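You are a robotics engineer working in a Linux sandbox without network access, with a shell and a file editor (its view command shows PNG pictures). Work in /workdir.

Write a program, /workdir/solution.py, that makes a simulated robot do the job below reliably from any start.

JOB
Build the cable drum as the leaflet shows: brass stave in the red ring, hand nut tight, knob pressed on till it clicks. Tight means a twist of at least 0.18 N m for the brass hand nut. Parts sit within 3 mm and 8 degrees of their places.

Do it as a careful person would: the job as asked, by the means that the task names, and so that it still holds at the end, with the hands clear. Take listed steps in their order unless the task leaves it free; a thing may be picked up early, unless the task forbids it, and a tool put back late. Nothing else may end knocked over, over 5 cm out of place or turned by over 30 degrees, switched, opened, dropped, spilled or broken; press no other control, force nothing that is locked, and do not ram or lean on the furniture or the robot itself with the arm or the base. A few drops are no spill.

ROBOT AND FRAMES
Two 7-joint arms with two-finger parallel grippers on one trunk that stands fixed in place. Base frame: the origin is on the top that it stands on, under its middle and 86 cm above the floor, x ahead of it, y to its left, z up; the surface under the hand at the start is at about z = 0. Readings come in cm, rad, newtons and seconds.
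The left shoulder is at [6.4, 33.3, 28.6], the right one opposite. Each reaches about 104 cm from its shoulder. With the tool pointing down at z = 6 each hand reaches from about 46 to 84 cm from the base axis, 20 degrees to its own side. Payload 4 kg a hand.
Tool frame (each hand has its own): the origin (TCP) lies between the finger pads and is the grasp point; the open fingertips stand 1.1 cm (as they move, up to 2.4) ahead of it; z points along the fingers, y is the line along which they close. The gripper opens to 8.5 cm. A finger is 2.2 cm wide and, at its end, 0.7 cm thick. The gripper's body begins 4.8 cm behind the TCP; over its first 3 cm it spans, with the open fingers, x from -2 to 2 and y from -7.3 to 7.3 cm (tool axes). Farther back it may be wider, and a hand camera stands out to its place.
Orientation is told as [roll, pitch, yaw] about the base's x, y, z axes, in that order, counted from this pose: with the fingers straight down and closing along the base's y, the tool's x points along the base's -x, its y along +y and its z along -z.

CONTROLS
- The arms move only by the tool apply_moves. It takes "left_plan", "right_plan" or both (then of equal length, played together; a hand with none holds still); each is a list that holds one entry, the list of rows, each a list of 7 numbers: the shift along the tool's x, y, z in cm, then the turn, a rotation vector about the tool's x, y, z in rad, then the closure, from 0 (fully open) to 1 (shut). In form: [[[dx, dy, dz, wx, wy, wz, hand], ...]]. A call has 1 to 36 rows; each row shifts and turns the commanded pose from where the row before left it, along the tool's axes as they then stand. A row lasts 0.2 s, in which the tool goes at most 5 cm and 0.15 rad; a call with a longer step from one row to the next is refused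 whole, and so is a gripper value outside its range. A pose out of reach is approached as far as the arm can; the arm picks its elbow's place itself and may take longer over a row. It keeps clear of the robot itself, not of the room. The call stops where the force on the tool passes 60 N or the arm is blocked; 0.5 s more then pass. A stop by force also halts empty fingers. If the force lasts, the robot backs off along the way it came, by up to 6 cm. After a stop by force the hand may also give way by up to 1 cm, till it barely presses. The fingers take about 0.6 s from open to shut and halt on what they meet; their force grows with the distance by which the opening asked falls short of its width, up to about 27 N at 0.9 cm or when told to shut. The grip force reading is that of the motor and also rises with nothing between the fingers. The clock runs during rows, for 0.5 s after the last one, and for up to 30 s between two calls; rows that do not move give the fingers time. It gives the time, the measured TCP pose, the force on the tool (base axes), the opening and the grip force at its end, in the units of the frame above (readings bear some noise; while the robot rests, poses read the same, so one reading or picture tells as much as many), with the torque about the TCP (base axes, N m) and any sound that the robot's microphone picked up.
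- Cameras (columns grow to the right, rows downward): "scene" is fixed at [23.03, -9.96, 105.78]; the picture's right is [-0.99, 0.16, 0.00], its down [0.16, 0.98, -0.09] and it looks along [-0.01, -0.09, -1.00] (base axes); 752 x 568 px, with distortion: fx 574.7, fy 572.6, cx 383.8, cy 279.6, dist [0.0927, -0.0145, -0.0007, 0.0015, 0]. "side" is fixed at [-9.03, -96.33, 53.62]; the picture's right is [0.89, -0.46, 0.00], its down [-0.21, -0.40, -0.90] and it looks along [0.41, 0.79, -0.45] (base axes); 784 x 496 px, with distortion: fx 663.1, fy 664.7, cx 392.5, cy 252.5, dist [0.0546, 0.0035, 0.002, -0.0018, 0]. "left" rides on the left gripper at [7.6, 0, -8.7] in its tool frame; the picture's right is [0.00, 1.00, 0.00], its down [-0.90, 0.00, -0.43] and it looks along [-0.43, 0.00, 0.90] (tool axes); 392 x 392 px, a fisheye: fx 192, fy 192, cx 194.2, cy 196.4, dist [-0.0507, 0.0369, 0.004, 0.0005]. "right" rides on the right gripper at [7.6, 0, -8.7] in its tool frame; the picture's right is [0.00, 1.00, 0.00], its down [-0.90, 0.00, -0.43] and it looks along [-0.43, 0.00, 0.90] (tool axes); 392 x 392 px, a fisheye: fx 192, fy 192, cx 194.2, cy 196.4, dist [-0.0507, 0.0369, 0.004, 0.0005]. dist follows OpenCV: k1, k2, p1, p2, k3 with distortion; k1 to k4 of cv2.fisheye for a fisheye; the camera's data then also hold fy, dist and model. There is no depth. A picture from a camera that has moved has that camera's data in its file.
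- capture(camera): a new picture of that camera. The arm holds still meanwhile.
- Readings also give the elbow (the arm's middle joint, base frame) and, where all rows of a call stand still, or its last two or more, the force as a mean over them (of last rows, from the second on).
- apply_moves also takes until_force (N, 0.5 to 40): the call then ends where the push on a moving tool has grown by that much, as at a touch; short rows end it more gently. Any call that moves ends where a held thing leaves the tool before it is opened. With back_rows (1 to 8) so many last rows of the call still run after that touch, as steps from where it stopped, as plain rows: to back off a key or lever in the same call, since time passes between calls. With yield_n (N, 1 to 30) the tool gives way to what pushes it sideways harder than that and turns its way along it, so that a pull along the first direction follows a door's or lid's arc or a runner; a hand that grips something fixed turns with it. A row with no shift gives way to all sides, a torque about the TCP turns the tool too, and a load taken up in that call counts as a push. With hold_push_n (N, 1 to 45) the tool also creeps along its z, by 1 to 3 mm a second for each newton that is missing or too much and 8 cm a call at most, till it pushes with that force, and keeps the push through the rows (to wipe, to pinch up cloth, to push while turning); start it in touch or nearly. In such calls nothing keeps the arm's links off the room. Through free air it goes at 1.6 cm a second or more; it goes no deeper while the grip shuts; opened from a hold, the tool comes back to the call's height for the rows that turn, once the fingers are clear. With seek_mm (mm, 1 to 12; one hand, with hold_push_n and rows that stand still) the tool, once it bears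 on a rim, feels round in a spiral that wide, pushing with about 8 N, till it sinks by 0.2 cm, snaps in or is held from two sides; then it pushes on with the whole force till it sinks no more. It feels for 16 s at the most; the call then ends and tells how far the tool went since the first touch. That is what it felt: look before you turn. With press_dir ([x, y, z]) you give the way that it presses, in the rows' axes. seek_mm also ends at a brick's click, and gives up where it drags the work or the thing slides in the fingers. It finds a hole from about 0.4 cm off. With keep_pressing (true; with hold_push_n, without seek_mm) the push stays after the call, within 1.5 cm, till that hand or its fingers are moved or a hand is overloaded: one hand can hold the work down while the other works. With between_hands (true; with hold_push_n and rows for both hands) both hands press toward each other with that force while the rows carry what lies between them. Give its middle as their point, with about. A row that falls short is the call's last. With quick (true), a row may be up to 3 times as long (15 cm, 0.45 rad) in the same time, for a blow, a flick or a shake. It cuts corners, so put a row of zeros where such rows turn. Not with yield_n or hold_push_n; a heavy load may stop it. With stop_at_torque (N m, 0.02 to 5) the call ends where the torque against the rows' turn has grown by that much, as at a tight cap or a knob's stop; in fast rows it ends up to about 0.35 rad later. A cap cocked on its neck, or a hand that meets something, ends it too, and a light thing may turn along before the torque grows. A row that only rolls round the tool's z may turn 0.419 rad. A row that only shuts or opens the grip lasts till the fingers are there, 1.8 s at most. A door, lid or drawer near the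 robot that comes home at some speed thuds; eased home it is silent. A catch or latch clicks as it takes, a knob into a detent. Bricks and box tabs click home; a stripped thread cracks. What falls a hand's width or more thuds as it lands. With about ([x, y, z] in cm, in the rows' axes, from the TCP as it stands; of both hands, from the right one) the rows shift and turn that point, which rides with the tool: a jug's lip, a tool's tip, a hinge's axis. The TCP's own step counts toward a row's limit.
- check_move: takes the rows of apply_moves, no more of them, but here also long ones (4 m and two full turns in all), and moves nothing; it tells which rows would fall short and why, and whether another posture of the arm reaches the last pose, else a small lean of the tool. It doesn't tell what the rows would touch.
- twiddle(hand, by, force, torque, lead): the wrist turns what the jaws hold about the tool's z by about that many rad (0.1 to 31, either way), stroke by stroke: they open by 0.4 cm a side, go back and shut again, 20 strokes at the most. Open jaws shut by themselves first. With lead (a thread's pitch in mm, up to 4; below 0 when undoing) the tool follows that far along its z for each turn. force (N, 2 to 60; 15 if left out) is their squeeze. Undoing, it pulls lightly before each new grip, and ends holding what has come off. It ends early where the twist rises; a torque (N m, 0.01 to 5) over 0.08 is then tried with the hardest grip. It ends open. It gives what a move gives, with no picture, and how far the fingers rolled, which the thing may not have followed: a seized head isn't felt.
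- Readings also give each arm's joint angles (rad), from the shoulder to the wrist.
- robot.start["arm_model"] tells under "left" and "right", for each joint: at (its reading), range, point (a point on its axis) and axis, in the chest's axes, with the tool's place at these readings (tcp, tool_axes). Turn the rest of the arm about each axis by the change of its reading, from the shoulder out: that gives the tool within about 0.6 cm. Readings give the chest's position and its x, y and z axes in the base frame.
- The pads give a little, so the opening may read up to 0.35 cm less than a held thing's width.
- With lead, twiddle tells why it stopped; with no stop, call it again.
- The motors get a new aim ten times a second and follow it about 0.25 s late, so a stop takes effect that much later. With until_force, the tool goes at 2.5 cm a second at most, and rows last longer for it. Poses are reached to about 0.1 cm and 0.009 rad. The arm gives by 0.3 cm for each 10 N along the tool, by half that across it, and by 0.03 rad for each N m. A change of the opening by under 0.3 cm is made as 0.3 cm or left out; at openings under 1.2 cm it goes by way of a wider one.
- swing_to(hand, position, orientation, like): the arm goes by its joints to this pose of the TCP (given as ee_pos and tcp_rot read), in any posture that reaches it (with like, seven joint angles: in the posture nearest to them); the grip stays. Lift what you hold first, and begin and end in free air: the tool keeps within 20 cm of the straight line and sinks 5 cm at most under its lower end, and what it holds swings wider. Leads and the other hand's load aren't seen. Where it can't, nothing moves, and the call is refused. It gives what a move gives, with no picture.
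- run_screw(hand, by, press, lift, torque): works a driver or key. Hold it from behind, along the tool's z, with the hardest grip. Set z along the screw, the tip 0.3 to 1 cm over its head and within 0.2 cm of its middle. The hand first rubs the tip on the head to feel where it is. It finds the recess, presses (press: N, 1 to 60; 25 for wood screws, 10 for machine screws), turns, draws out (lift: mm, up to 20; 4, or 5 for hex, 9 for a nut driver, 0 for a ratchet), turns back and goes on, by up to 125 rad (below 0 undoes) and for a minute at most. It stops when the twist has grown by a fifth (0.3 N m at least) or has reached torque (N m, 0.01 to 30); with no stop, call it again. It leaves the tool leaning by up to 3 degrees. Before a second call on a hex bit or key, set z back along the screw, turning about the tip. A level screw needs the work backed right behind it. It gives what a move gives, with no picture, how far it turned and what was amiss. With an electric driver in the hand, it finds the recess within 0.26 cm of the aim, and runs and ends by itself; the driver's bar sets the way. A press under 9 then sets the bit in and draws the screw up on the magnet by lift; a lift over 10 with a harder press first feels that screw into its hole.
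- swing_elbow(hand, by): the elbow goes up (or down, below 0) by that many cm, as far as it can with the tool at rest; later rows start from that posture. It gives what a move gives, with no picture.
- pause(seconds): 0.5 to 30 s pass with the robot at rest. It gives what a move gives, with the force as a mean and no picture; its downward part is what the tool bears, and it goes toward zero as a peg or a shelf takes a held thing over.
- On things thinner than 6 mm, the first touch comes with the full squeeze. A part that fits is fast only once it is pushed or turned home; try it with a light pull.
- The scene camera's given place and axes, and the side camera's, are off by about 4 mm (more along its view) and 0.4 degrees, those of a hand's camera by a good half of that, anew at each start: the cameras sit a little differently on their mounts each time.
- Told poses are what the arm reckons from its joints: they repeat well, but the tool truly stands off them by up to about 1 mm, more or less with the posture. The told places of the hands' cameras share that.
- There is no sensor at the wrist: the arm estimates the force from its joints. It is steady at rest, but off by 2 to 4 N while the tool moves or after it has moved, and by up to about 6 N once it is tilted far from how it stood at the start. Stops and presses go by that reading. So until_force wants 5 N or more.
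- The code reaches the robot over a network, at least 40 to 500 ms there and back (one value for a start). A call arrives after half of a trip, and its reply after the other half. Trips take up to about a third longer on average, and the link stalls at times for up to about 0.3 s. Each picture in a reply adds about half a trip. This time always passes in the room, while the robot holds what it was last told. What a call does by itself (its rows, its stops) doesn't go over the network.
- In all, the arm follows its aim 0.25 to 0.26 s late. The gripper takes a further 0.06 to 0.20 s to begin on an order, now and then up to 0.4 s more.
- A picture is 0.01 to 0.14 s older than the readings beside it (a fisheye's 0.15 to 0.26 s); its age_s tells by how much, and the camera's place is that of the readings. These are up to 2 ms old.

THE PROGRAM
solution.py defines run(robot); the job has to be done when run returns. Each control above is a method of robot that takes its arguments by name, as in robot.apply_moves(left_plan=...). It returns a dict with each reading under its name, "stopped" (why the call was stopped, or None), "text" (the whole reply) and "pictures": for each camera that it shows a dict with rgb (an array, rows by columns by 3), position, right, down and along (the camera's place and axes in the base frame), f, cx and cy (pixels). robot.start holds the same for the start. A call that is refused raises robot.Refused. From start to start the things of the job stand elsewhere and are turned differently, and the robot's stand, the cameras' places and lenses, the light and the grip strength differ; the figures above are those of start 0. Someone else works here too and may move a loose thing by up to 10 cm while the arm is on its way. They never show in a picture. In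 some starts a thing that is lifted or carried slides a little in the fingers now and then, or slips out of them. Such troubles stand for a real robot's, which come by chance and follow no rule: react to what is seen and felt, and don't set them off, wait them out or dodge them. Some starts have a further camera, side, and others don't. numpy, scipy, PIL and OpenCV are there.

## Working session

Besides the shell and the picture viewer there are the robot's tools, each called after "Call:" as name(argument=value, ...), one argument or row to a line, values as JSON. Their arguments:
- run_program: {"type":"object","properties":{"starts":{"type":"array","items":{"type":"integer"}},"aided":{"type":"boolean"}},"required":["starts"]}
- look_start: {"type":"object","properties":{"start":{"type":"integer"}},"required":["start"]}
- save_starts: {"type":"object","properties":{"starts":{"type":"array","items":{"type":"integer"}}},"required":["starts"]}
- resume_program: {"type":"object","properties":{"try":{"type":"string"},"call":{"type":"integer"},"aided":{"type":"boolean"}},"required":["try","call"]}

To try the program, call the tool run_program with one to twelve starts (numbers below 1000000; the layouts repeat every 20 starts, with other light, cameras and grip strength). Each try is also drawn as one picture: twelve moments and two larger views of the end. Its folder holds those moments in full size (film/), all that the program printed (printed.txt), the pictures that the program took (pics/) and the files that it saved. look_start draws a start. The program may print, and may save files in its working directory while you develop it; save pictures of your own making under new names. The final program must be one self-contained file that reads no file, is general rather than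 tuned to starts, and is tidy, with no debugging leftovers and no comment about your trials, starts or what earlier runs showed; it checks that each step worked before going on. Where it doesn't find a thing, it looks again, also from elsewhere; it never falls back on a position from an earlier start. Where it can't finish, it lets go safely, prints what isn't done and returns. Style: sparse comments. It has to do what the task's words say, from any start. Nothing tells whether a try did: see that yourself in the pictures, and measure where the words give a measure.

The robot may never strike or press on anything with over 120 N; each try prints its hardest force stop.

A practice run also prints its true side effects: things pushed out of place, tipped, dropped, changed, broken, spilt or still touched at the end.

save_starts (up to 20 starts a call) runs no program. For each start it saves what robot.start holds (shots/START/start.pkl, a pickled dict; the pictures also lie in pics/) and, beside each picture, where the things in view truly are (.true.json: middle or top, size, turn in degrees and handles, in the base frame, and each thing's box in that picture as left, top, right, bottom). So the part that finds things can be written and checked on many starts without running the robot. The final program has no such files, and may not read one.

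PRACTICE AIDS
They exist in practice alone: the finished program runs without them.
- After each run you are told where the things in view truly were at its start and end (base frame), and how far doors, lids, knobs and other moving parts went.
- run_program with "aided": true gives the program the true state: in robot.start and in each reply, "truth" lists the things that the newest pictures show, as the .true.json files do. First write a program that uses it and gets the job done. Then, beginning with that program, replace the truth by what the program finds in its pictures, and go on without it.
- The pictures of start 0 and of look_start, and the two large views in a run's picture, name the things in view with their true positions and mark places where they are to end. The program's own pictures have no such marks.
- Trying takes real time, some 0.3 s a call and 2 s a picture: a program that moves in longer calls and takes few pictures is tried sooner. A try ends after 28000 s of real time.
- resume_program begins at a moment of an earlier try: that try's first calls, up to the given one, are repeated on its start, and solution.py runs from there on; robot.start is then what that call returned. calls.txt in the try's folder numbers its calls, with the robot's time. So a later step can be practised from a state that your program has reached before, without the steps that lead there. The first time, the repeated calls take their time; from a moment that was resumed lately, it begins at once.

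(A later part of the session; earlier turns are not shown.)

View /workdir/pics/v.png

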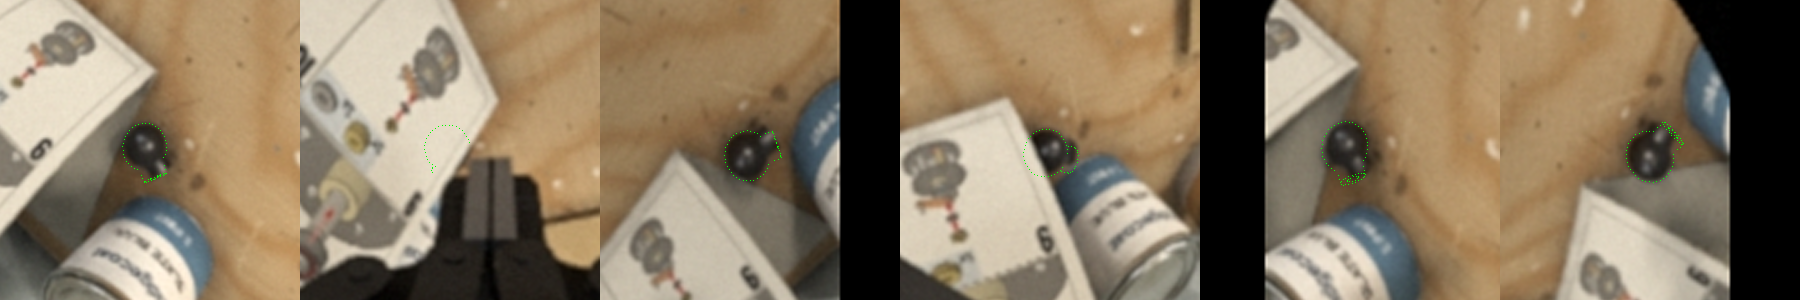

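```bash
cd /workdir; ls; wc -l src/*; diff -r src src_015 | head -200
```

```text
pics
runs
shots
snaps
solution.py
src
src_010
src_012
src_013
src_014
src_015
start0
w
   366 src/10_geom.py
    61 src/20_parts.py
   235 src/30_vision.py
   246 src/40_find.py
   211 src/50_arm.py
   161 src/60_hand.py
   283 src/70_bench.py
   208 src/80_grip.py
   391 src/90_job.py
  2162 total
diff -r src/20_parts.py src_015/20_parts.py
48c48
< TRAYS, STAVES = (SMALL_TRAY, STAVE_TRAY), (SILVER_STAVE, BRASS_STAVE)
---
> STAVES = (SILVER_STAVE, BRASS_STAVE)
58,59c58
<     ('shelf', (-11, 20, -12, 90, 76, 90)), ('tins and cups', (1.5, 20, 21, 80, 5, 19)),
<     ('their feet', (8, 20, 21, 80, 0, 5)))]
---
>     ('shelf', (-11, 20, -12, 90, 76, 90)), ('tins and cups', (1.5, 20, 21, 80, 0, 19)))]
diff -r src/40_find.py src_015/40_find.py
153c153
<     masked = [thing for thing in others if thing.body not in TRAYS]
---
>     masked = [thing for thing in others if thing.body not in (SMALL_TRAY, STAVE_TRAY)]
179,188d178
< 
< 
< def rolled_knob(pose, closing, shot, others):
<     """The pose of a gripped knob, whose ball may have rolled between the fingers as they closed."""
<     ball, axis = carry(pose, KNOB.solids[0].centre), unit(np.cross(closing, pose[:3, 2]))
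<     shifts = np.outer(np.linspace(-0.12, 0.12, 7), closing)
<     angles = np.linspace(-0.3, 0.3, 13)
<     poses = [frame(ball, turn(axis * angle)) @ frame(-ball) @ pose for angle in angles]
<     scores = np.array([slide(KNOB, pose, [shot], shifts, others)[1] for pose in poses])
<     return poses[np.argmax(scores + 0.04 * np.isclose(angles, 0))]
diff -r src/70_bench.py src_015/70_bench.py
130c130
<         return Patch(shots, self.leaflet, (-40 - 3 * further, 2 + further), (y - 43 - further, y + 33 + further))
---
>         return Patch(shots, self.leaflet, (-40 - 3 * further, 2), (y - 43 - further, y + 33 + further))
269,273c269,271
<         hand, held, closing = self.hand, self.hand.held, self.hand.pose[:3, 1]
<         if held.body is KNOB:
<             held = Thing(KNOB, rolled_knob(held.pose, closing, shot, [self.base]))
<         axis = held.pose[:3, 2]
<         across = unit(np.cross(closing, axis))
---
>         hand, held = self.hand, self.hand.held
>         closing, axis = hand.pose[:3, 1], held.pose[:3, 2]
>         across = np.cross(closing, axis)
diff -r src/80_grip.py src_015/80_grip.py
6d5
< GRAZE = 0.17  # how much nearer than to other things the fingertips may come to what a part lies on
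16c15
< def band_grips(body, width, band, best_lean, place=0.0, spins=SPINS, extra=0.0, roll=0.0):
---
> def band_grips(body, width, band, best_lean, place=0.0, spins=SPINS, extra=0.0):
24c23
<         tool = frame(EZ * height, TOOL_DOWN @ turn(EY * lean)) @ spin(roll) @ frame((across, 0, depth - tip))
---
>         tool = frame(EZ * height, TOOL_DOWN @ turn(EY * lean)) @ frame((across, 0, depth - tip))
67,69c66
<         more = end_grips(self.body) if self.body in (*TWO_ENDED, KNOB) else []
<         if self.body is KNOB:
<             more += [grip for roll in (-0.5, 0.5) for grip in band_grips(KNOB, self.width, self.band, 1.3, roll=roll)]
---
>         more = end_grips(self.body) if self.body in TWO_ENDED else []
116,118d112
<     trays = [thing for thing in things if thing.body in TRAYS]
<     beside = [thing for thing in things if thing.body not in TRAYS]
<     solid = beside + [Thing(tray.body, raised(tray.pose, -GRAZE)) for tray in trays]
120c114
<         index = index[hand_clearance(solid, shifted(goals[index], ways[index, stage]), balls, 0.2, -GRAZE) > 0.1]
---
>         index = index[hand_clearance(things, shifted(goals[index], ways[index, stage]), balls, 0.2) > 0.1]
122a117
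>     beside = [thing for thing in things if thing.body not in (SMALL_TRAY, STAVE_TRAY)]
124,125c119
<     grazing = 0.1 - hand_clearance(trays, goals[index], balls, 0.1)
<     costs = np.broadcast_to(costs, len(goals))[index] + 1.5 * crowding + 5 * grazing
---
>     costs = np.broadcast_to(costs, len(goals))[index] + 1.5 * crowding
```

```bash
cd /workdir; cat src/20_parts.py src/70_bench.py
```

```text
# ---------------------------------------------------------------- the parts

WOOD, BLACK, STEEL, DULL_STEEL, BRASS, DULL_BRASS, AMBER, ORANGE, RED, BLUE, PAPER = range(11)
LOOKS = np.array([  # brightness, warmth and tint of each stuff, and their spread
    [(0.0, 0.21, 0.01), (0.55, 0.065, 0.06)], [(-1.0, 0.04, -0.05), (0.4, 0.09, 0.06)],
    [(-0.2, 0.01, -0.035), (0.65, 0.06, 0.05)], [(-0.4, 0.15, -0.01), (0.5, 0.13, 0.06)],
    [(-0.25, 0.23, 0.24), (0.7, 0.09, 0.07)], [(-0.7, 0.42, 0.28), (0.6, 0.18, 0.12)],
    [(-0.7, 0.76, 0.63), (0.5, 0.22, 0.25)], [(-0.35, 0.52, -0.3), (0.45, 0.14, 0.1)],
    [(-0.4, 0.28, -0.7), (0.45, 0.12, 0.25)], [(-0.5, -0.27, -0.07), (0.5, 0.12, 0.08)],
    [(0.4, 0.0, -0.01), (0.3, 0.045, 0.07)]], np.float32)
MIRRORING_BENCH = np.array([{STEEL: DULL_STEEL, BRASS: DULL_BRASS}.get(stuff, stuff) for stuff in range(len(LOOKS))])
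HOLES = polar(4.2, around(6, -np.pi / 2))
CRANK_THROW = 6.0

BASE = Body('drum shaft', [
    Tube(6.5, 0, 1.2, BLACK), Tube(0.8, 1.2, 10.8, STEEL),
    Tube(hexagon(1.2), 10.8, 12.95, STEEL), Tube(0.39, 13.0, 14.7, STEEL)],
    [(0.42, 1.2, at) for at in HOLES] + [(1.27, 1.2, HOLES[0])])
SLEEVE = Body('sleeve', [Tube(1.29, 0, 5.0, STEEL, 0.83)])
SILVER_STAVE, BRASS_STAVE = (
    Body(name, [Tube(0.7, 0.92, 5.88, stuff), Tube(0.32, 0.03, 0.92, stuff), Tube(0.32, 5.88, 6.77, stuff)])
    for name, stuff in (('silver stave', STEEL), ('brass stave', AMBER)))
FLANGE = Body('top flange', [Tube(6.0, 0.03, 0.67, BLACK, 0.83), Tube(1.7, 0.67, 2.18, BRASS, 0.82)],
              [(0.41, 0.67, at) for at in HOLES])
BEARING = Body('bearing', [Tube(1.73, 0, 1.0, STEEL, 1.46), Tube(1.46, 0, 1.0, RED, 1.07),
                           Tube(1.07, 0, 1.0, STEEL, 0.82)])
COLLAR = Body('collar', [Tube(1.28, 0.02, 1.38, BLUE, 0.83)])
TEETH = polar(np.tile([2.75, 2.75, 2.25, 2.13, 2.25], 12),
              (around(12)[:, None] + np.radians([-2, 2, 8, 15, 22])).ravel())
SPROCKET = Body('sprocket', [Tube(TEETH, 0, 0.45, STEEL, hexagon(1.28)), Tube(1.45, 0.45, 1.3, STEEL, hexagon(1.28))])
LEVER = np.vstack([polar(1.05, np.linspace(-1.52, 1.52, 9)) + (CRANK_THROW / 2, 0),
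                   polar(1.38, np.linspace(1.52, 4.763, 11)) - (CRANK_THROW / 2, 0)])
CRANK = Body('crank arm', [Tube(LEVER, 0, 0.9, ORANGE, at=(CRANK_THROW / 2, 0)),
                           Tube(0.38, 0.9, 2.9, STEEL, at=(CRANK_THROW, 0))], [(hexagon(1.28), 0.9, (0, 0))])
WASHER = Body('washer', [Tube(1.28, 0.02, 0.39, STEEL, 0.44)])
NUT = Body('hand nut', [Tube(1.57, 0.65, 1.6, BRASS, 0.42), Tube(0.9, 0, 0.65, BRASS, 0.42)])
KNOB = Body('knob', [Ball(1.5, (0, 0, 2.1), BLACK), Tube(0.84, 0, 0.9, BLACK, 0.4)])

# The trays' frames: under the washer's post and under the brass stave's hole.
SMALL_TRAY = Body('tray of small parts', [
    box(-14.5, 3.5, -10, 16, 0, 1), box(-9.4, -8.6, 11, 15, 1, 1.8), box(-3.4, -2.6, 11, 15, 1, 1.8),
    Tube(0.3, 1, 2.0, WOOD, at=(-11, 6)), Tube(0.8, 1, 1.8, WOOD), Tube(0.3, 1.8, 2.4, WOOD)])
STAVE_TRAY = Body('tray of staves', [
    box(-9, 9, -9.5, 16.5, 0, 1), box(-8, 8, -7.3, 1.3, 1, 2), Tube(0.75, 1, 2.2, WOOD, at=(0, 9.5))])
RACK = [(SILVER_STAVE if x or y else BRASS_STAVE, np.array((x, y, 1.1))) for y in (0, -6) for x in (0, -5.8, 5.8)]
FULL_RACK = reduce(lambda body, slot: body.joined(*slot), RACK, STAVE_TRAY)
FULL_POST = SMALL_TRAY.joined(WASHER, 1.8 * EZ)
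TRAYS, STAVES = (SMALL_TRAY, STAVE_TRAY), (SILVER_STAVE, BRASS_STAVE)
TWO_ENDED = (*STAVES, SLEEVE, BEARING, COLLAR, WASHER)
LAYING_TILTS = {KNOB: (0, 104), **dict.fromkeys(STAVES, (90, 70, 50)), **dict.fromkeys((NUT, BEARING), (0, 30, 90)),
                **dict.fromkeys((FLANGE, SPROCKET, CRANK, WASHER), (0, 30, 55))}

# The leaflet's frame: the middle of its foot, x toward the wall. The sheet leans back along its own x.
SHEET, SHEET_LEAN = Body('leaflet', [box(0, 29.7, -21, 21, -0.2, 0, PAPER)]), frame(rot=turn(-1.09 * EY))
SHEET_MASK = Body('leaflet', [box(-0.8, 31, -23, 23, -1, 0.3)])
KEEP_OUT = [Body(name, [box(*span)]) for name, span in (
    ('wall', (18, 40, -90, 90, 0, 120)), ('drawers', (3.5, 20, -12, 43, 34, 80)),
    ('shelf', (-11, 20, -12, 90, 76, 90)), ('tins and cups', (1.5, 20, 21, 80, 5, 19)),
    ('their feet', (8, 20, 21, 80, 0, 5)))]


# ---------------------------------------------------------------- the bench

UNSEEN = Thing(Body('what may stand on the bench', [box(-60, 120, -110, 110, 0, 8.5)]), np.eye(4))
DRUM_SEEN, DRUM_GONE = 0.37, 0.34
SLANT = 0.5
FOLDED = (-2.5, -1.0, -0.6, 1.6, 0, 0.4, 0), (2.5, 0.5, 0.6, 2.25, 0, 1.6, 0)  # joint ranges of an arm at rest


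class Bench:
    """The robot's two hands, what is known of the things around them, and the pictures that tell it."""

    def __init__(self, robot):
        self.link = Link(robot)
        self.hands = [Hand(self.link, side) for side in HANDS]
        self.hand = self.worker = self.hands[0]
        self.room, self.trays, self.loose, self.taken, self.shots = [], [], [], [], []
        self.base = self.leaflet = None

    def other(self, hand):
        return self.hands[hand is self.hands[0]]

    def obstacles(self, hand=None):
        hand = hand or self.hand
        return TRUNK + hand.column + self.other(hand).as_obstacle() + self.room + self.trays + self.loose + [self.base]

    def shot(self, camera, picture):
        blockers = [piece for hand in self.hands for piece in hand.as_blockers(hand.side == camera)]
        if camera not in HANDS:
            return Shot(picture, Mount(camera_pose(picture)), blockers=blockers)
        hand = self.hands[HANDS.index(camera)]
        return Shot(picture, hand.mount, hand.pose, blockers)

    def look(self, camera=None):
        if not all(hand.settled for hand in self.hands):
            self.link.call('pause', seconds=0.5)
            for hand in self.hands:
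                hand.settled = True
        camera = camera or self.hand.side
        return self.shot(camera, self.link.robot.capture(camera=camera)['pictures'][camera])

    def go_to_first(self, hand, postures):
        """Goes to the first of the postures to which there is a way, and gives its index."""
        for index, posture in enumerate(postures[:5]):
            with suppress(Unreachable):
                hand.travel(self.obstacles(hand) + [UNSEEN], posture)
                return index
        raise Unreachable(f'the {hand.side} arm finds no way to where it should be')

    def look_at(self, target, distance, unlike=(), slant=0.0):
        """A picture of the target from above, with the camera turned otherwise than in the shots unlike."""
        views = [self.hand.viewpoints(target, distance * scale) for scale in (1, 1.25)]
        goals = np.concatenate([poses for poses, _ in views])
        costs = np.concatenate([2 * leans + 0.8 * i for i, (_, leans) in enumerate(views)])
        for shot in unlike:
            costs += 3 * np.maximum(goals[:, :3, 0] @ shot.carrier[:3, 0] + 0.2, 0)
        if slant:
            eyes = (goals @ self.hand.mount.pose)[:, :3, 3]
            costs += 7 * np.maximum(slant - np.arccos(unit(eyes - target)[:, 2]), 0)
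            costs += 4 * self.base.hides(eyes, target + EZ)
        options = self.hand.options(self.obstacles() + [UNSEEN], goals, costs, self.hand.balls, 2.0)
        self.go_to_first(self.hand, [posture for _, _, posture in options])
        return self.look()

    def survey_spots(self):
        """Points on either side of the base, along the wall, where the parts are laid out."""
        x, y, _ = local(self.leaflet, self.base.pose[:3, 3])
        return carry(self.leaflet, np.array([(-12, y + 20, 1), (-24, y + 19, 1), (-25, y - 14, 1), (-25, y - 30, 1),
                                             (-12, y - 28, 1), (-12, y - 14, 1)]))

    def park(self, hand):
        """Takes a hand out of the way of the other."""
        worker = self.other(hand)
        postures = worker.arm.postures(np.array([frame(spot + EZ * z, turn(EZ * yaw) @ TOOL_DOWN) for z in (5, 20)
                                                 for spot in self.survey_spots() for yaw in (0, 2)])).reshape(-1, 7)
        postures = postures[~np.isnan(postures[:, 0])]
        swept = np.vstack([worker.arm.limbs(postures).reshape(-1, 3), worker.arm.tool(postures)[:, :3, 3]])
        arm, start = hand.arm, hand.posture
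        folded = np.random.default_rng(0).uniform(*FOLDED, (1500, 7))
        folded[:, 6] = np.clip(start[6], -2.5, 2.5)
        tools, limbs = arm.tool(folded)[:, :3, 3], arm.limbs(folded)
        gaps = cKDTree(swept).query(np.concatenate([limbs, tools[:, None]], 1))[0].min(1)
        room = arm.clearance(self.obstacles(hand) + [UNSEEN], folded, hand.balls, 5.0)
        fine = (room > 3.5) & (tools[:, 2] > 28) & (limbs[:, -1, 2] < 66)
        costs = (0.25 * np.maximum(35 - gaps, 0) + 0.1 * np.maximum(local(self.leaflet, tools)[:, 0] + 10, 0)
                 + np.abs(folded - start).max(1))
        self.go_to_first(hand, folded[fine][np.argsort(costs[fine])])

    def set_room(self, leaflet):
        self.leaflet = leaflet
        self.room = [Thing(SHEET, leaflet @ SHEET_LEAN, 0.6)] + [Thing(body, leaflet) for body in KEEP_OUT]

    def looks_at(self, target, count, slant=0.0):
        shots = []
        for _ in range(count):
            shots.append(self.look_at(target, 23, shots, slant))
        return shots

    def get_bearings(self):
        """Finds the drum and the leaflet in the fixed cameras, and chooses the hand that is nearer to them."""
        pictures, shots = self.link.readings['pictures'], []
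        for _ in range(3):
            shots += [self.shot(camera, pictures[camera]) for camera in pictures]
            self.base = find_base(shots)
            leaflet = self.base and find_leaflet(shots, self.base.middle)
            if leaflet is not None:
                break
            for hand in self.hands:
                hand.glide(shifted(hand.pose, 4 * EZ + 7 * EY * np.sign(hand.arm.shoulder[1])), until_force=8)
            pictures = {camera: self.link.robot.capture(camera=camera)['pictures'][camera] for camera in pictures}
        else:
            raise Trouble('the drum shaft and the leaflet are not in sight')
        self.set_room(leaflet)
        self.hand = self.worker = min(self.hands, key=lambda hand: np.linalg.norm(hand.arm.shoulder - self.base.middle))
        self.park(self.other(self.hand))

    def calibrate(self, shots):
        """Corrects the hand camera's mount, and the drum's place, from looks at the drum from several sides."""
        reaches = 4, 4, 3, 3, 2, 1.5, 1.5, 1.2
        self.base = fit(self.base.body, self.base.pose, shots, FLAT, reaches, mount=self.hand.mount)

    def survey(self):
        spots = self.survey_spots()
        shots = [self.look_at(spot, 22, self.shots[i:i + 1]) for i, spot in enumerate(spots[:2])]
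        shots += self.looks_at(self.base.pose[:3, 3] + EZ, 3)
        self.shots = shots + [self.look_at(spot, 22, self.shots[i:i + 1]) for i, spot in enumerate(spots[2:], 5)]

    def patch(self, shots, further=0):
        """The stretch of the bench on which the parts are laid out, or a wider one."""
        y = local(self.leaflet, self.base.pose[:3, 3])[1]
        return Patch(shots, self.leaflet, (-40 - 3 * further, 2 + further), (y - 43 - further, y + 33 + further))

    def fixtures(self):
        columns = self.hands[0].column + self.hands[1].column
        return TRUNK + columns + [Thing(SHEET_MASK, self.leaflet @ SHEET_LEAN), self.base]

    def known(self, but=None):
        return [thing for thing in self.fixtures() + self.trays + self.loose if thing is not but]

    def find_trays(self):
        """The two trays, with the staves and the washer on them."""
        for attempt in range(4):
            self.survey()
            self.base = find_base(self.shots) or self.base
            self.calibrate(self.shots)
            if attempt < 2 and any(self.drum_is_gone(shot) for shot in self.shots):
                continue
            patch, self.trays, self.loose = self.patch(self.shots), [], []
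            for full, tray, stuff, slots in ((FULL_RACK, STAVE_TRAY, AMBER, RACK),
                                             (FULL_POST, SMALL_TRAY, STEEL, [(WASHER, 1.8 * EZ)])):
                found = find_tray(full, patch.spots(stuff, 1.25, 3, self.known())[0][:8], self.shots, self.known())
                if found:
                    self.trays.append(Thing(tray, found.pose))
                    self.loose += [Thing(body, found.pose @ frame(offset)) for body, offset in slots]
            if len(self.trays) == 2:
                return patch
        raise Trouble('the trays are not in sight')

    def take_stock(self):
        self.get_bearings()
        patch, doubtful = self.find_trays(), []
        for body in (FLANGE, CRANK, COLLAR, BEARING, NUT, SPROCKET, KNOB, SLEEVE):
            found, worth = find_part(body, patch, self.known())
            if worth > PLAUSIBLE:
                self.loose.append(found)
            else:
                doubtful.append(found or Thing(body, self.base.pose))
        for part in doubtful:
            self.loose.append(self.search(part))

    def search(self, lost):
        """Looks for a part: below where it was lost, then around there, then all over the bench."""
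        body, near, shots = lost.body, lost.middle * (1, 1, 0) + EZ, []
        rings = [near + with_z(polar(radius, around(count)), 0) for radius, count in ((11, 4), (28, 8))]
        at_drum = np.vstack([with_z(polar(3.5, around(6)), 8 if self.covered else 2), with_z(polar(8, around(12)), 1)])
        hints, origins = [near], [part for part in self.taken[-1:] if part.body is body]
        for spots, enough in zip(([near] * 2, rings[0], self.survey_spots(), rings[1], self.survey_spots()),
                                 (PLAUSIBLE, PLAUSIBLE, PLAUSIBLE, 0.19, 0.16)):
            for spot in spots:
                if -56 < local(self.leaflet, spot)[0] < 2:
                    with suppress(Unreachable):
                        beside = [shot for shot in shots if np.hypot(*(shot.eye - spot)[:2]) < 14]
                        shots.append(self.look_at(spot, 23, beside, SLANT * (len(shots) < 2)))
            found, worth = find_part(body, self.patch(shots, 6), self.known(), hints, origins)
            if found and 0.1 < worth < SURE:
                with suppress(Unreachable):
                    shots += self.looks_at(found.middle, 2, SLANT)
                found, worth = find_part(body, self.patch(shots, 6), self.known(), [found.middle], origins)
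            if worth > enough:
                return found
            hints = [near, *carry(self.base.pose, at_drum)]
        raise Impasse(f'the {body.name} is not in sight')

    def free_spots(self, body):
        """Places on the bare bench near the drum with room for the body and the hand, the best first."""
        spots = self.base.pose[:3, 3] + with_z(np.vstack([polar(r, around(30)) for r in (12, 15, 18, 22, 26)]), 0)
        things = self.known() + self.room
        gaps = clearance(things, spots[:, None] + np.outer((0.5, 11, 22), EZ), np.array([body.reach, 5, 8]), 4, -99)
        bare = seen_as(self.shots, spots[:, None] + with_z(polar(body.reach + 1, around(8)), 0), WOOD)[0].mean(1)
        reach = np.abs(np.linalg.norm((spots - self.worker.arm.shoulder)[:, :2], axis=1) - 45)
        worth = np.where(gaps > 1, gaps + 5 * np.minimum(bare, 0.6) - 0.3 * np.maximum(reach - 12, 0), -99)
        chosen = []
        for i in np.argsort(-worth):
            if worth[i] > 2 and all(np.linalg.norm(spots[i] - spot) > 5 for spot in chosen):
                chosen.append(spots[i])
        return chosen[:5]

    def sight_part(self, part, shots):
        """The loose part, corrected by close shots. Raises Trouble if they do not show it there."""
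        others = self.known(but=part)
        steady = abs(steady_tilt(part.body, part.pose) - tilt(part.pose)) < 0.003
        fits = [fit(part.body, pose, shots[-1:] if steady else shots, FLAT if steady else LEANING, others=others)
                for pose in (part.pose, slide(part.body, part.pose, shots[-1:], window(0.75, 0.15), others)[0])]
        found, worth = max(((found, merit(found, shots[-1:], others)) for found in fits), key=merit_of)
        if worth < DOUBTFUL:
            raise Trouble(f'the {part.body.name} is not where it was')
        return found

    @property
    def covered(self):
        """Whether the flange is over the staves, where it hides how the drum is turned."""
        return bool(self.trays) and not any(part.body is FLANGE for part in self.loose)

    def drum_in_view(self, shot, others=()):
        return shot.shows(carry(self.base.pose, with_z(polar(6, around(16)), 1.2)), others).mean() > 0.6

    def sight_drum(self, shot, others=()):
        """Corrects the drum's place from a close shot. False if the shot does not show it there."""
        body, others = self.base.body, list(others) + self.loose
        slack = FLAT if self.drum_in_view(shot, others) and not self.covered else UNTURNED
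        found = fit(body, self.base.pose, [shot], slack, others=others)
        rivals = [self.base.pose @ spin(angle) for angle in (-0.17, 0.17) if slack is FLAT]
        if found.support < 0.45:
            rivals.append(slide(body, self.base.pose, [shot], window(1.6, 0.2), others)[0])
        for pose in rivals:
            moved = fit(body, pose, [shot], slack, (4, 3, 2, 1.5), others)
            found = moved if moved.support > found.support + 0.07 else found
        if found.support > DRUM_SEEN:
            self.base = found
        return found.support > DRUM_SEEN

    def drum_is_gone(self, shot):
        """Whether a shot that has the drum's place well in view shows no drum there."""
        return (self.drum_in_view(shot) and np.linalg.norm(self.base.middle - shot.eye) < 38
                and fit(self.base.body, self.base.pose, [shot], UNTURNED, others=self.loose).support < DRUM_GONE)

    def find_drum(self):
        """Looks for the drum around the place where it stood. Gives how far it has been moved."""
        hand, body, before, shots = self.hand, self.base.body, self.base.pose, []
        hand.ease(raised(hand.pose, max(19 - placed(hand.pose, hand.balls)[:, 2].min(), 0)), pace=2.0)
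        for _ in range(4):
            shots.append(self.look_at(before[:3, 3] + 12 * EZ, 23, shots))
            if hand.load:
                shots[-1].clear = shots[-1].without([hand.held])
            if len(shots) == 1:
                continue
            patch = Patch(shots, before, (-20, 20), (-20, 20), [6.9 if self.covered else 1.2], 0.6)
            for centre in patch.spots(BLACK, 6.3, others=self.loose)[0][:3]:
                guesses = [slide(body, frame(centre * (1, 1, 0), before[:3, :3]) @ spin(a), shots, window(2.4, 0.2))
                           for a in np.linspace(-0.45, 0.45, 11)]
                found = fit(body, max(guesses, key=merit_of)[0], shots, FLAT, (4, 3, 2, 1.5), self.loose)
                if found.support > DRUM_SEEN:
                    unturned = fit(body, frame(found.pose[:3, 3], before[:3, :3]), shots, UNTURNED, others=self.loose)
                    self.base = unturned if apart(found.pose, before)[1] < 0.05 and self.covered else found
                    return apart(self.base.pose, before)[0]
        raise Impasse('the drum is not in sight')

    def sight_load(self, shot):
        """Corrects how the hand holds its load, which may have slid between the fingers. Gives how well it shows."""
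        hand, held, closing = self.hand, self.hand.held, self.hand.pose[:3, 1]
        if held.body is KNOB:
            held = Thing(KNOB, rolled_knob(held.pose, closing, shot, [self.base]))
        axis = held.pose[:3, 2]
        across = unit(np.cross(closing, axis))
        slack, axes = HELD_BY_FLATS if held.body is SPROCKET else HELD, np.column_stack([across, closing, axis])
        shifts = np.outer(np.arange(-0.6, 0.65, 0.1), across)
        starts = held.pose, slide(held.body, held.pose, [shot], shifts, [self.base])[0]
        found, slid = (fit(held.body, pose, [shot], slack, others=[self.base], axes=axes) for pose in starts)
        found = slid if slid.support > found.support + 0.07 else found
        if found.support > 0.35:
            hand.load = Thing(held.body, inverse(hand.pose) @ found.pose)
        return found.support
```

```bash
cd /workdir; cat src/90_job.py
```

```text
# ---------------------------------------------------------------- the job

ATTEMPTS = 12
NUDGES = sorted(itertools.product((0, 1, -1, 2, -2, 3, -3), (0, 1, -1, 2, -2), (0, 1, -1, 2, -2)),
                key=lambda nudge: np.square(nudge) @ (1, 1.5, 0.8))  # across the fingers, along them, about the axis
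LEAD_MM, TWIST_AIM, TWIST_TIGHT, TWIST_LOOSE = 1.25, 0.36, 0.27, 0.12


class Job(Bench):
    def __init__(self, robot):
        super().__init__(robot)
        self.seated, self.failed, self.lost, self.retreat = [], [], None, None

    def switch_to(self, hand):
        if hand is not self.hand:
            self.park(self.hand)
            self.hand = hand
            if hand is not self.worker:
                with suppress(Unreachable):
                    self.calibrate(self.looks_at(self.base.pose[:3, 3] + EZ, 3))

    def around_part(self, part, hand=None):
        """What a hand has to keep clear of in taking the part. An idle hand counts on the other making way."""
        hand = hand or self.hand
        things = self.obstacles() if hand is self.hand else self.known() + self.room
        return [thing for thing in things if thing is not part]

    def close_in(self, part, plan):
        """Comes down over a loose part as planned, and gives it as it is seen from there."""
        hand, tool = self.hand, plan.grip.poses[plan.turn]
        hand.open_to(plan.grip.opening)
        self.go_to_first(hand, [plan.posture])
        shots = [self.look()]
        if self.drum_is_gone(shots[0]):
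            if self.find_drum() > 0.5:
                raise Trouble('the drum has been moved')
            self.go_to_first(hand, [plan.posture])
        self.loose.remove(part)
        self.lost = part = Thing(part.body, plan.pose)
        self.retreat = (plan.pose @ tool)[:3, 3] + plan.way
        for last in (False, True):
            if last:
                hand.ease(shifted(part.pose @ tool, plan.way[2]))
                shots.append(self.look())
            part = self.sight_part(part, shots)
            if last and part.body is SPROCKET and not hexagon_agrees(part.pose, shots[-1]):
                part = Thing(SPROCKET, part.pose @ spin(np.pi / 6))
            if apart(part.pose @ tool, plan.pose @ tool)[0] > 0.5 or apart(part.pose, plan.pose)[1] > 0.2:
                self.loose.insert(0, part)
                self.lost = None
                raise Trouble(f'the {part.body.name} does not lie as was thought')
        return part

    def take(self, part, plan):
        """Takes a loose part as planned and lifts it."""
        hand, grip = self.hand, plan.grip
        part = self.close_in(part, plan)
        goal = part.pose @ grip.poses[plan.turn]
        self.failed.append(goal)
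        self.taken.append(part)
        hand.ease(shifted(goal, plan.way[1]))
        hand.glide(goal, pace=0.5, until_force=TOUCH)
        if apart(hand.pose, goal)[0] > 0.45:
            raise Trouble(f'the fingers do not get round the {part.body.name}')
        hand.open_to(0)
        if not -0.3 < hand.gap - grip.width < 0.18:
            hand.open_to(grip.opening)
            raise Trouble(f'the fingers did not close well on the {part.body.name}')
        held = inverse(hand.pose) @ part.pose
        held[1, 3] = (inverse(goal) @ part.pose)[1, 3]
        hand.load, self.lost = Thing(part.body, held), None
        self.failed.pop()
        self.back_off()

    def back_off(self):
        """Leaves by the way that the hand came down."""
        hand, way, self.retreat = self.hand, self.retreat, None
        height = hand.pose[2, 3]
        if way is not None and height < way[-1, 2] - 0.3:
            ahead = way[way[:, 2] > height + 0.3] - [np.interp(height, way[:, 2], line) for line in way.T]
            stopped = hand.glide(*(shifted(hand.pose, shift) for shift in ahead[[0, -1]]), pace=1.5)
            if stopped:
                raise Trouble(f'the hand was stopped on its way up: {stopped}')

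    def let_go(self):
        """Opens a little and leaves. The part counts as lost till it has been seen again."""
        hand = self.hand
        self.lost, hand.load = hand.held, None
        hand.open_to(hand.gap + 0.9)
        self.back_off()

    def lay_down(self):
        """Lays the load on a free place, if possible so that it can go to its seat from there."""
        hand, load = self.hand, self.hand.load
        options = list(layings(hand, self.obstacles(), self.free_spots(load.body), hand.pose, load, hand.gap))
        things, step = self.known() + self.room, step_for(load.body)
        handy = (option for option in options
                 if plan_to_seat(self.worker, things, self.base, step, Thing(load.body, option[0] @ load.pose), []))
        for tool, way, posture in itertools.chain(handy, options):
            with suppress(Unreachable):
                self.go_to_first(hand, [posture])
                self.retreat = tool[:3, 3] + way
                hand.glide(shifted(tool, way[1]), raised(tool, -0.5), pace=0.5, until_force=TOUCH)
                return self.let_go()
        raise Impasse(f'there is no place to lay the {hand.load.body.name} down')

    def make_room(self, part):
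        """Moves the part, or else one of its neighbours, to a free place."""
        gaps = {other: other.distance(carry(part.pose, part.body.hull)).min() for other in self.loose}
        neighbours = sorted((other for other in gaps if other is not part and gaps[other] < 6), key=gaps.get)
        for thing in [part] + neighbours[:3]:
            spots = self.free_spots(thing.body)
            for hand in (self.worker, self.other(self.worker)):
                plan = plan_to_move(hand, self.around_part(thing, hand), self.base, thing, spots, self.failed)
                if plan and hand is not self.hand:
                    self.switch_to(hand)
                    plan = plan_to_move(hand, self.around_part(thing), self.base, thing, spots, self.failed)
                if plan:
                    self.take(thing, plan)
                    return self.lay_down()
        raise Impasse(f'neither hand can take the {part.body.name}')

    def fetch(self, step):
        """Takes the step's part. Where that needs room first, makes room and leaves the hand empty."""
        self.switch_to(self.worker)
        parts, plans = [part for part in self.loose if part.body is step.body], []
        for part in parts:
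            plan = plan_to_seat(self.hand, self.around_part(part), self.base, step, part, self.failed)
            if plan:
                plans.append((plan, part))
            if plan and (plan.cost < 3 or tilt(part.pose) > 0.1):
                return self.take(part, plan)
            if not plan and self.base.distance(part.middle) < 2:
                return self.make_room(part)
        if plans:
            return self.take(*min(plans, key=lambda pair: pair[0].cost)[::-1])
        return self.make_room(parts[0])

    def aim(self):
        """Corrects the load's place and the drum's from one picture. Gives how well it shows each."""
        shot = self.look()
        return self.sight_load(shot), self.sight_drum(shot, [self.hand.held])

    def hover_over(self, step):
        """Brings the load above its seat. Gives the seat, turned as the hand can best reach it."""
        hand, seats, searched = self.hand, step.seat @ SPINS[::TURNS // step.folds], False
        for _ in range(4):
            before = self.base.pose @ inverse(hand.load.pose)
            tools = self.base.pose @ seats @ inverse(hand.load.pose)
            options = seatings(hand, self.obstacles(), self.base, step, tools, hand.gap)
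            _, index, _ = options[self.go_to_first(hand, [posture for _, _, posture in options])]
            if not self.aim()[1] and not searched:
                searched = True
                self.find_drum()
            elif np.less(apart(before, self.base.pose @ inverse(hand.load.pose)), (0.5, 0.1)).all():
                return seats[index]
        raise Trouble(f'the {step.body.name} cannot be lined up')

    def lower(self, step):
        """Lowers the load along its guide to its seat, feeling about where it is blocked. False if it stays blocked."""
        hand, seat, height = self.hand, self.hover_over(step), step.mouth
        along = unit(hand.pose[:3, 1] * (1, 1, 0))
        across = np.cross(EZ, along)

        def tool_at(rise, nudge=(0, 0, 0)):
            pose = self.base.pose @ seat @ spin(nudge[2] * step.play) @ inverse(hand.load.pose)
            return shifted(pose, 0.1 * (nudge[0] * across + nudge[1] * along) + rise * EZ)

        self.retreat = np.array([tool_at(rise)[:3, 3] for rise in (0, step.hover)])
        least, nudges = np.inf, NUDGES[:1]
        while nudges:
            nudge = nudges.pop(0)
            hand.ease(tool_at(height + 0.7))
            if self.aim()[0] < 0.2 and least < np.inf:
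                raise Trouble(f'the {step.body.name} has shifted in the fingers')
            hand.glide(tool_at(height + 0.3, nudge), pace=0.2, until_force=TOUCH)
            hand.glide(tool_at(-0.5, nudge), pace=0.3, until_force=TOUCH - 1)
            if not hand.holds:
                raise Trouble(f'the {step.body.name} slipped')
            height = hand.held.pose[2, 3] - seat[2, 3]
            if height < step.catch:
                return True
            if height < least - 0.6:
                keyed = step.play and height < step.catch + 0.9
                least, nudges = height, [nudge for nudge in NUDGES if keyed or not nudge[2]][:20]
        return False

    def seat(self, step):
        if not self.lower(step):
            self.back_off()
            self.find_drum()
            if not self.lower(step):
                raise Trouble(f'the {step.body.name} does not go on')
        self.let_go()

    def drum_with(self, steps):
        return Thing(reduce(lambda body, step: body.joined(step.body, step.seat[:3, 3]), steps, BASE), self.base.pose)

    def on_its_seat(self, step):
        """Looks whether the part sits where it should. If it is stuck higher on its guide, it counts as loose again."""
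        body, yaw = step.body, heading(inverse(self.base.pose) @ self.lost.pose)
        shots, enough = [self.look()], 0.42 if body in (FLANGE, SPROCKET) else 0.3
        while True:
            self.sight_drum(shots[-1], [Thing(body, self.base.pose @ step.seat @ spin(yaw))])
            seat = raised(self.base.pose @ step.seat @ spin(yaw), step.early)
            sags = [seat @ frame(rot=turn(EY * angle)) for angle in ((0, 0.12, 0.24) if body is CRANK else (0,))]
            home = best_on_guide(body, sags, shots, self.base)
            rises = np.outer(np.arange(0.6, step.mouth + 0.7, 0.1), EZ)
            higher = best_on_guide(body, [slide(body, seat, shots, rises, [self.base])[0]], shots, self.base)
            stuck = higher[0].pose[2, 3] > seat[2, 3] + 0.5 and higher[1] > max(home[1] + 0.06, 0.3)
            if home[1] > enough + 0.06 * (len(shots) == 1) and not stuck:
                self.seated.append(step)
                self.base, self.lost = self.drum_with(self.seated), None
                return True
            if len(shots) > 1:
                break
            shots += self.looks_at(seat[:3, 3], 2)
        if stuck:
            self.lost = None
            self.loose.insert(0, higher[0])
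        return False

    def check_staves(self):
        """Before the flange covers them, puts back the staves that no longer stand in their holes."""
        if any(part.body is FLANGE and self.base.distance(part.middle) < 2 for part in self.loose):
            return
        shots = self.looks_at(self.base.pose[:3, 3] + 4 * EZ, 2, SLANT)
        if not self.sight_drum(shots[-1]):
            self.find_drum()
            shots = self.looks_at(self.base.pose[:3, 3] + 4 * EZ, 2, SLANT)
        missing = [step for step in self.seated if step.body in STAVES and best_on_guide(
            step.body, [self.base.pose @ step.seat], shots, self.drum_with(set(self.seated) - {step}))[1] < 0.3]
        self.seated = [step for step in self.seated if step not in missing]
        self.base = self.drum_with(self.seated)
        for step in missing:
            self.lost = Thing(step.body, self.base.pose @ step.seat)
            self.install(step)

    def recover(self):
        """Gets the hand clear and empty after a mishap."""
        hand = self.hand
        if hand.load:
            self.link.call('pause', seconds=1.0)
        if hand.load and not hand.holds:
            self.lost, hand.load = hand.held, None
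        self.back_off()
        if hand.load:
            self.lay_down()

    def install(self, step):
        """Fetches and seats the step's part, again and again if need be, till it is seen on its seat."""
        self.failed, self.link.sounds, reason = [], '', f'the {step.body.name} does not stay on its seat'
        for _ in range(ATTEMPTS):
            try:
                self.recover()
                if self.lost and self.lost.body is step.body:
                    over_seat = np.hypot(*local(self.base.pose @ step.seat, self.lost.pose[:3, 3])[:2]) < 1.5
                    if over_seat and self.on_its_seat(step):
                        return
                if self.lost:
                    self.loose.insert(0, self.search(self.lost))
                    self.lost = None
                if step.body is FLANGE:
                    self.check_staves()
                self.fetch(step)
                if self.hand.load:
                    self.seat(step)
            except Impasse:
                raise
            except Trouble as trouble:
                reason = str(trouble)
        raise Impasse(reason)

    def upright_over(self, point, gap):
        """Goes above a point of the drum, free to roll clockwise. Gives the pose with the fingertips at that point."""
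        hand, balls, rolls = self.hand, sweep_balls(gap), np.linspace(0, 2.5, 6)
        sign = np.sign(hand.arm.axes[6] @ hand.arm.home_tool[:3, 2])
        hand.open_to(gap)
        for searched in (False, True):
            things = self.obstacles()
            goals = frame(carry(self.base.pose, point)) @ SPINS @ frame(EZ * tip_depth(gap), TOOL_DOWN)
            tight = np.min([hand_clearance(things[:-1], goals @ spin(roll), balls) for roll in rolls], 0) < 0.5
            options = sorted(hand.options(things, shifted(goals, 4.5 * EZ), 10.0 * tight, balls, 0.5),
                             key=lambda option: option[0] + abs(option[2][6] + sign * rolls.mean()))
            self.go_to_first(hand, [posture for _, _, posture in options])
            if self.sight_drum(self.look()) or searched:
                break
            self.find_drum()
        upright = swing(hand.pose[:3, 2], -EZ) @ hand.pose[:3, :3]
        return frame(carry(self.base.pose, point) + EZ * tip_depth(gap), upright)

    def touch_top(self, step):
        """Rests the shut fingers on the step's part. Gives how far it stands above its seat."""
        level = self.upright_over(step.seat[:3, 3] + EZ * step.body.height, 0.0)
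        self.hand.ease(raised(level, step.catch + 0.4))
        self.hand.glide(raised(level, -0.6), pace=0.2, until_force=TOUCH - 2)
        return self.hand.pose[2, 3] - level[2, 3]

    def nip_up(self, opening):
        """Turns the nut on in small steps while pressing the drum to the bench. Gives the twist that it bore twice."""
        hand, twists = self.hand, []
        for push in (12, 12, 14, 16):
            free, most = hand.twist, 0.0
            hand.open_to(0)
            for _ in range(10):
                hand.follow([hand.pose @ spin(0.05)] * 3, hold_push_n=push, keep_pressing=True)
                grown = hand.twist - free
                if grown > TWIST_AIM or TWIST_TIGHT < grown < most:
                    break
                most = max(most, grown)
            held = hand.twist
            hand.open_to(opening)
            twists.append(held - hand.twist)
            if len(twists) > 1 and (min(twists[-2:]) >= TWIST_TIGHT or max(twists) < TWIST_LOOSE):
                break
        return min(twists[-2:])

    def tighten(self, step):
        """Runs the nut down its thread and nips it up."""
        hand, opening, down, twist = self.hand, step.width + 1.2, False, 0.0
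        for _ in range(12):
            hand.ease(self.upright_over(step.seat[:3, 3] + 0.5 * EZ, opening))
            if down:
                twist = self.nip_up(opening)
                down = twist > TWIST_LOOSE
            else:
                down = self.link.call('twiddle', hand=hand.side, by=31.0, lead=LEAD_MM, torque=0.08)
            hand.glide(raised(hand.pose, 4.5))
            if twist >= TWIST_TIGHT:
                break
        else:
            raise Impasse('the hand nut does not come tight')
        rise = self.touch_top(step)
        hand.glide(raised(hand.pose, 4.5))
        if rise > 0.3:
            raise Impasse('the hand nut binds above its seat')
        self.sight_crank()

    def sight_crank(self):
        """Turns the drum's frame with the crank, which has play on its hexagon till the nut clamps it."""
        crank = self.base.pose @ step_for(CRANK).seat
        shots = self.looks_at(carry(crank, EX * CRANK_THROW / 2), 2)
        nut = [Thing(NUT, self.base.pose @ step_for(NUT).seat)]
        guesses = [slide(CRANK, crank @ spin(a), shots, window(0.3, 0.15), nut) for a in np.linspace(-0.3, 0.3, 21)]
        found = fit(CRANK, max(guesses, key=merit_of)[0], shots, FLAT, others=nut)
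        if found.support > DRUM_SEEN:
            self.base = Thing(self.base.body, found.pose @ inverse(step_for(CRANK).seat))

    def press_on(self, step):
        hand = self.hand

        def clicked():
            return 'snap' in self.link.sounds or 'click' in self.link.sounds

        self.touch_top(step)
        for force in (15, 25, 35, 45):
            if not clicked():
                hand.follow([hand.pose] * 6, hold_push_n=force)
        if not clicked():
            hand.glide(raised(hand.pose, -1.6), pace=0.1)
        hand.glide(raised(hand.pose, 4.5))
        if not clicked():
            raise Impasse('the knob does not click')

    def withdraw(self):
        """Leaves the hand empty and clear of the work."""
        hand = self.hand
        with suppress(Trouble):
            self.recover()
        with suppress(Trouble):
            if hand.load:
                self.retreat = hand.pose[:3, 3] - np.outer((30, 0), EZ)
                hand.glide(raised(hand.pose, -30), until_force=TOUCH)
                self.let_go()
            hand.ease(raised(hand.pose, 6))


def run(robot):
    job, undone = Job(robot), list(STEPS)
    try:
        job.take_stock()
        for step in STEPS:
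            job.install(step)
            if step.body is NUT:
                job.tighten(step)
            if step.body is KNOB:
                job.press_on(step)
            undone.remove(step)
    except Trouble as trouble:
        print(f'Stopped: {trouble}. Not done: ' + ', '.join(step.body.name for step in undone) + '.')
    job.withdraw()
```

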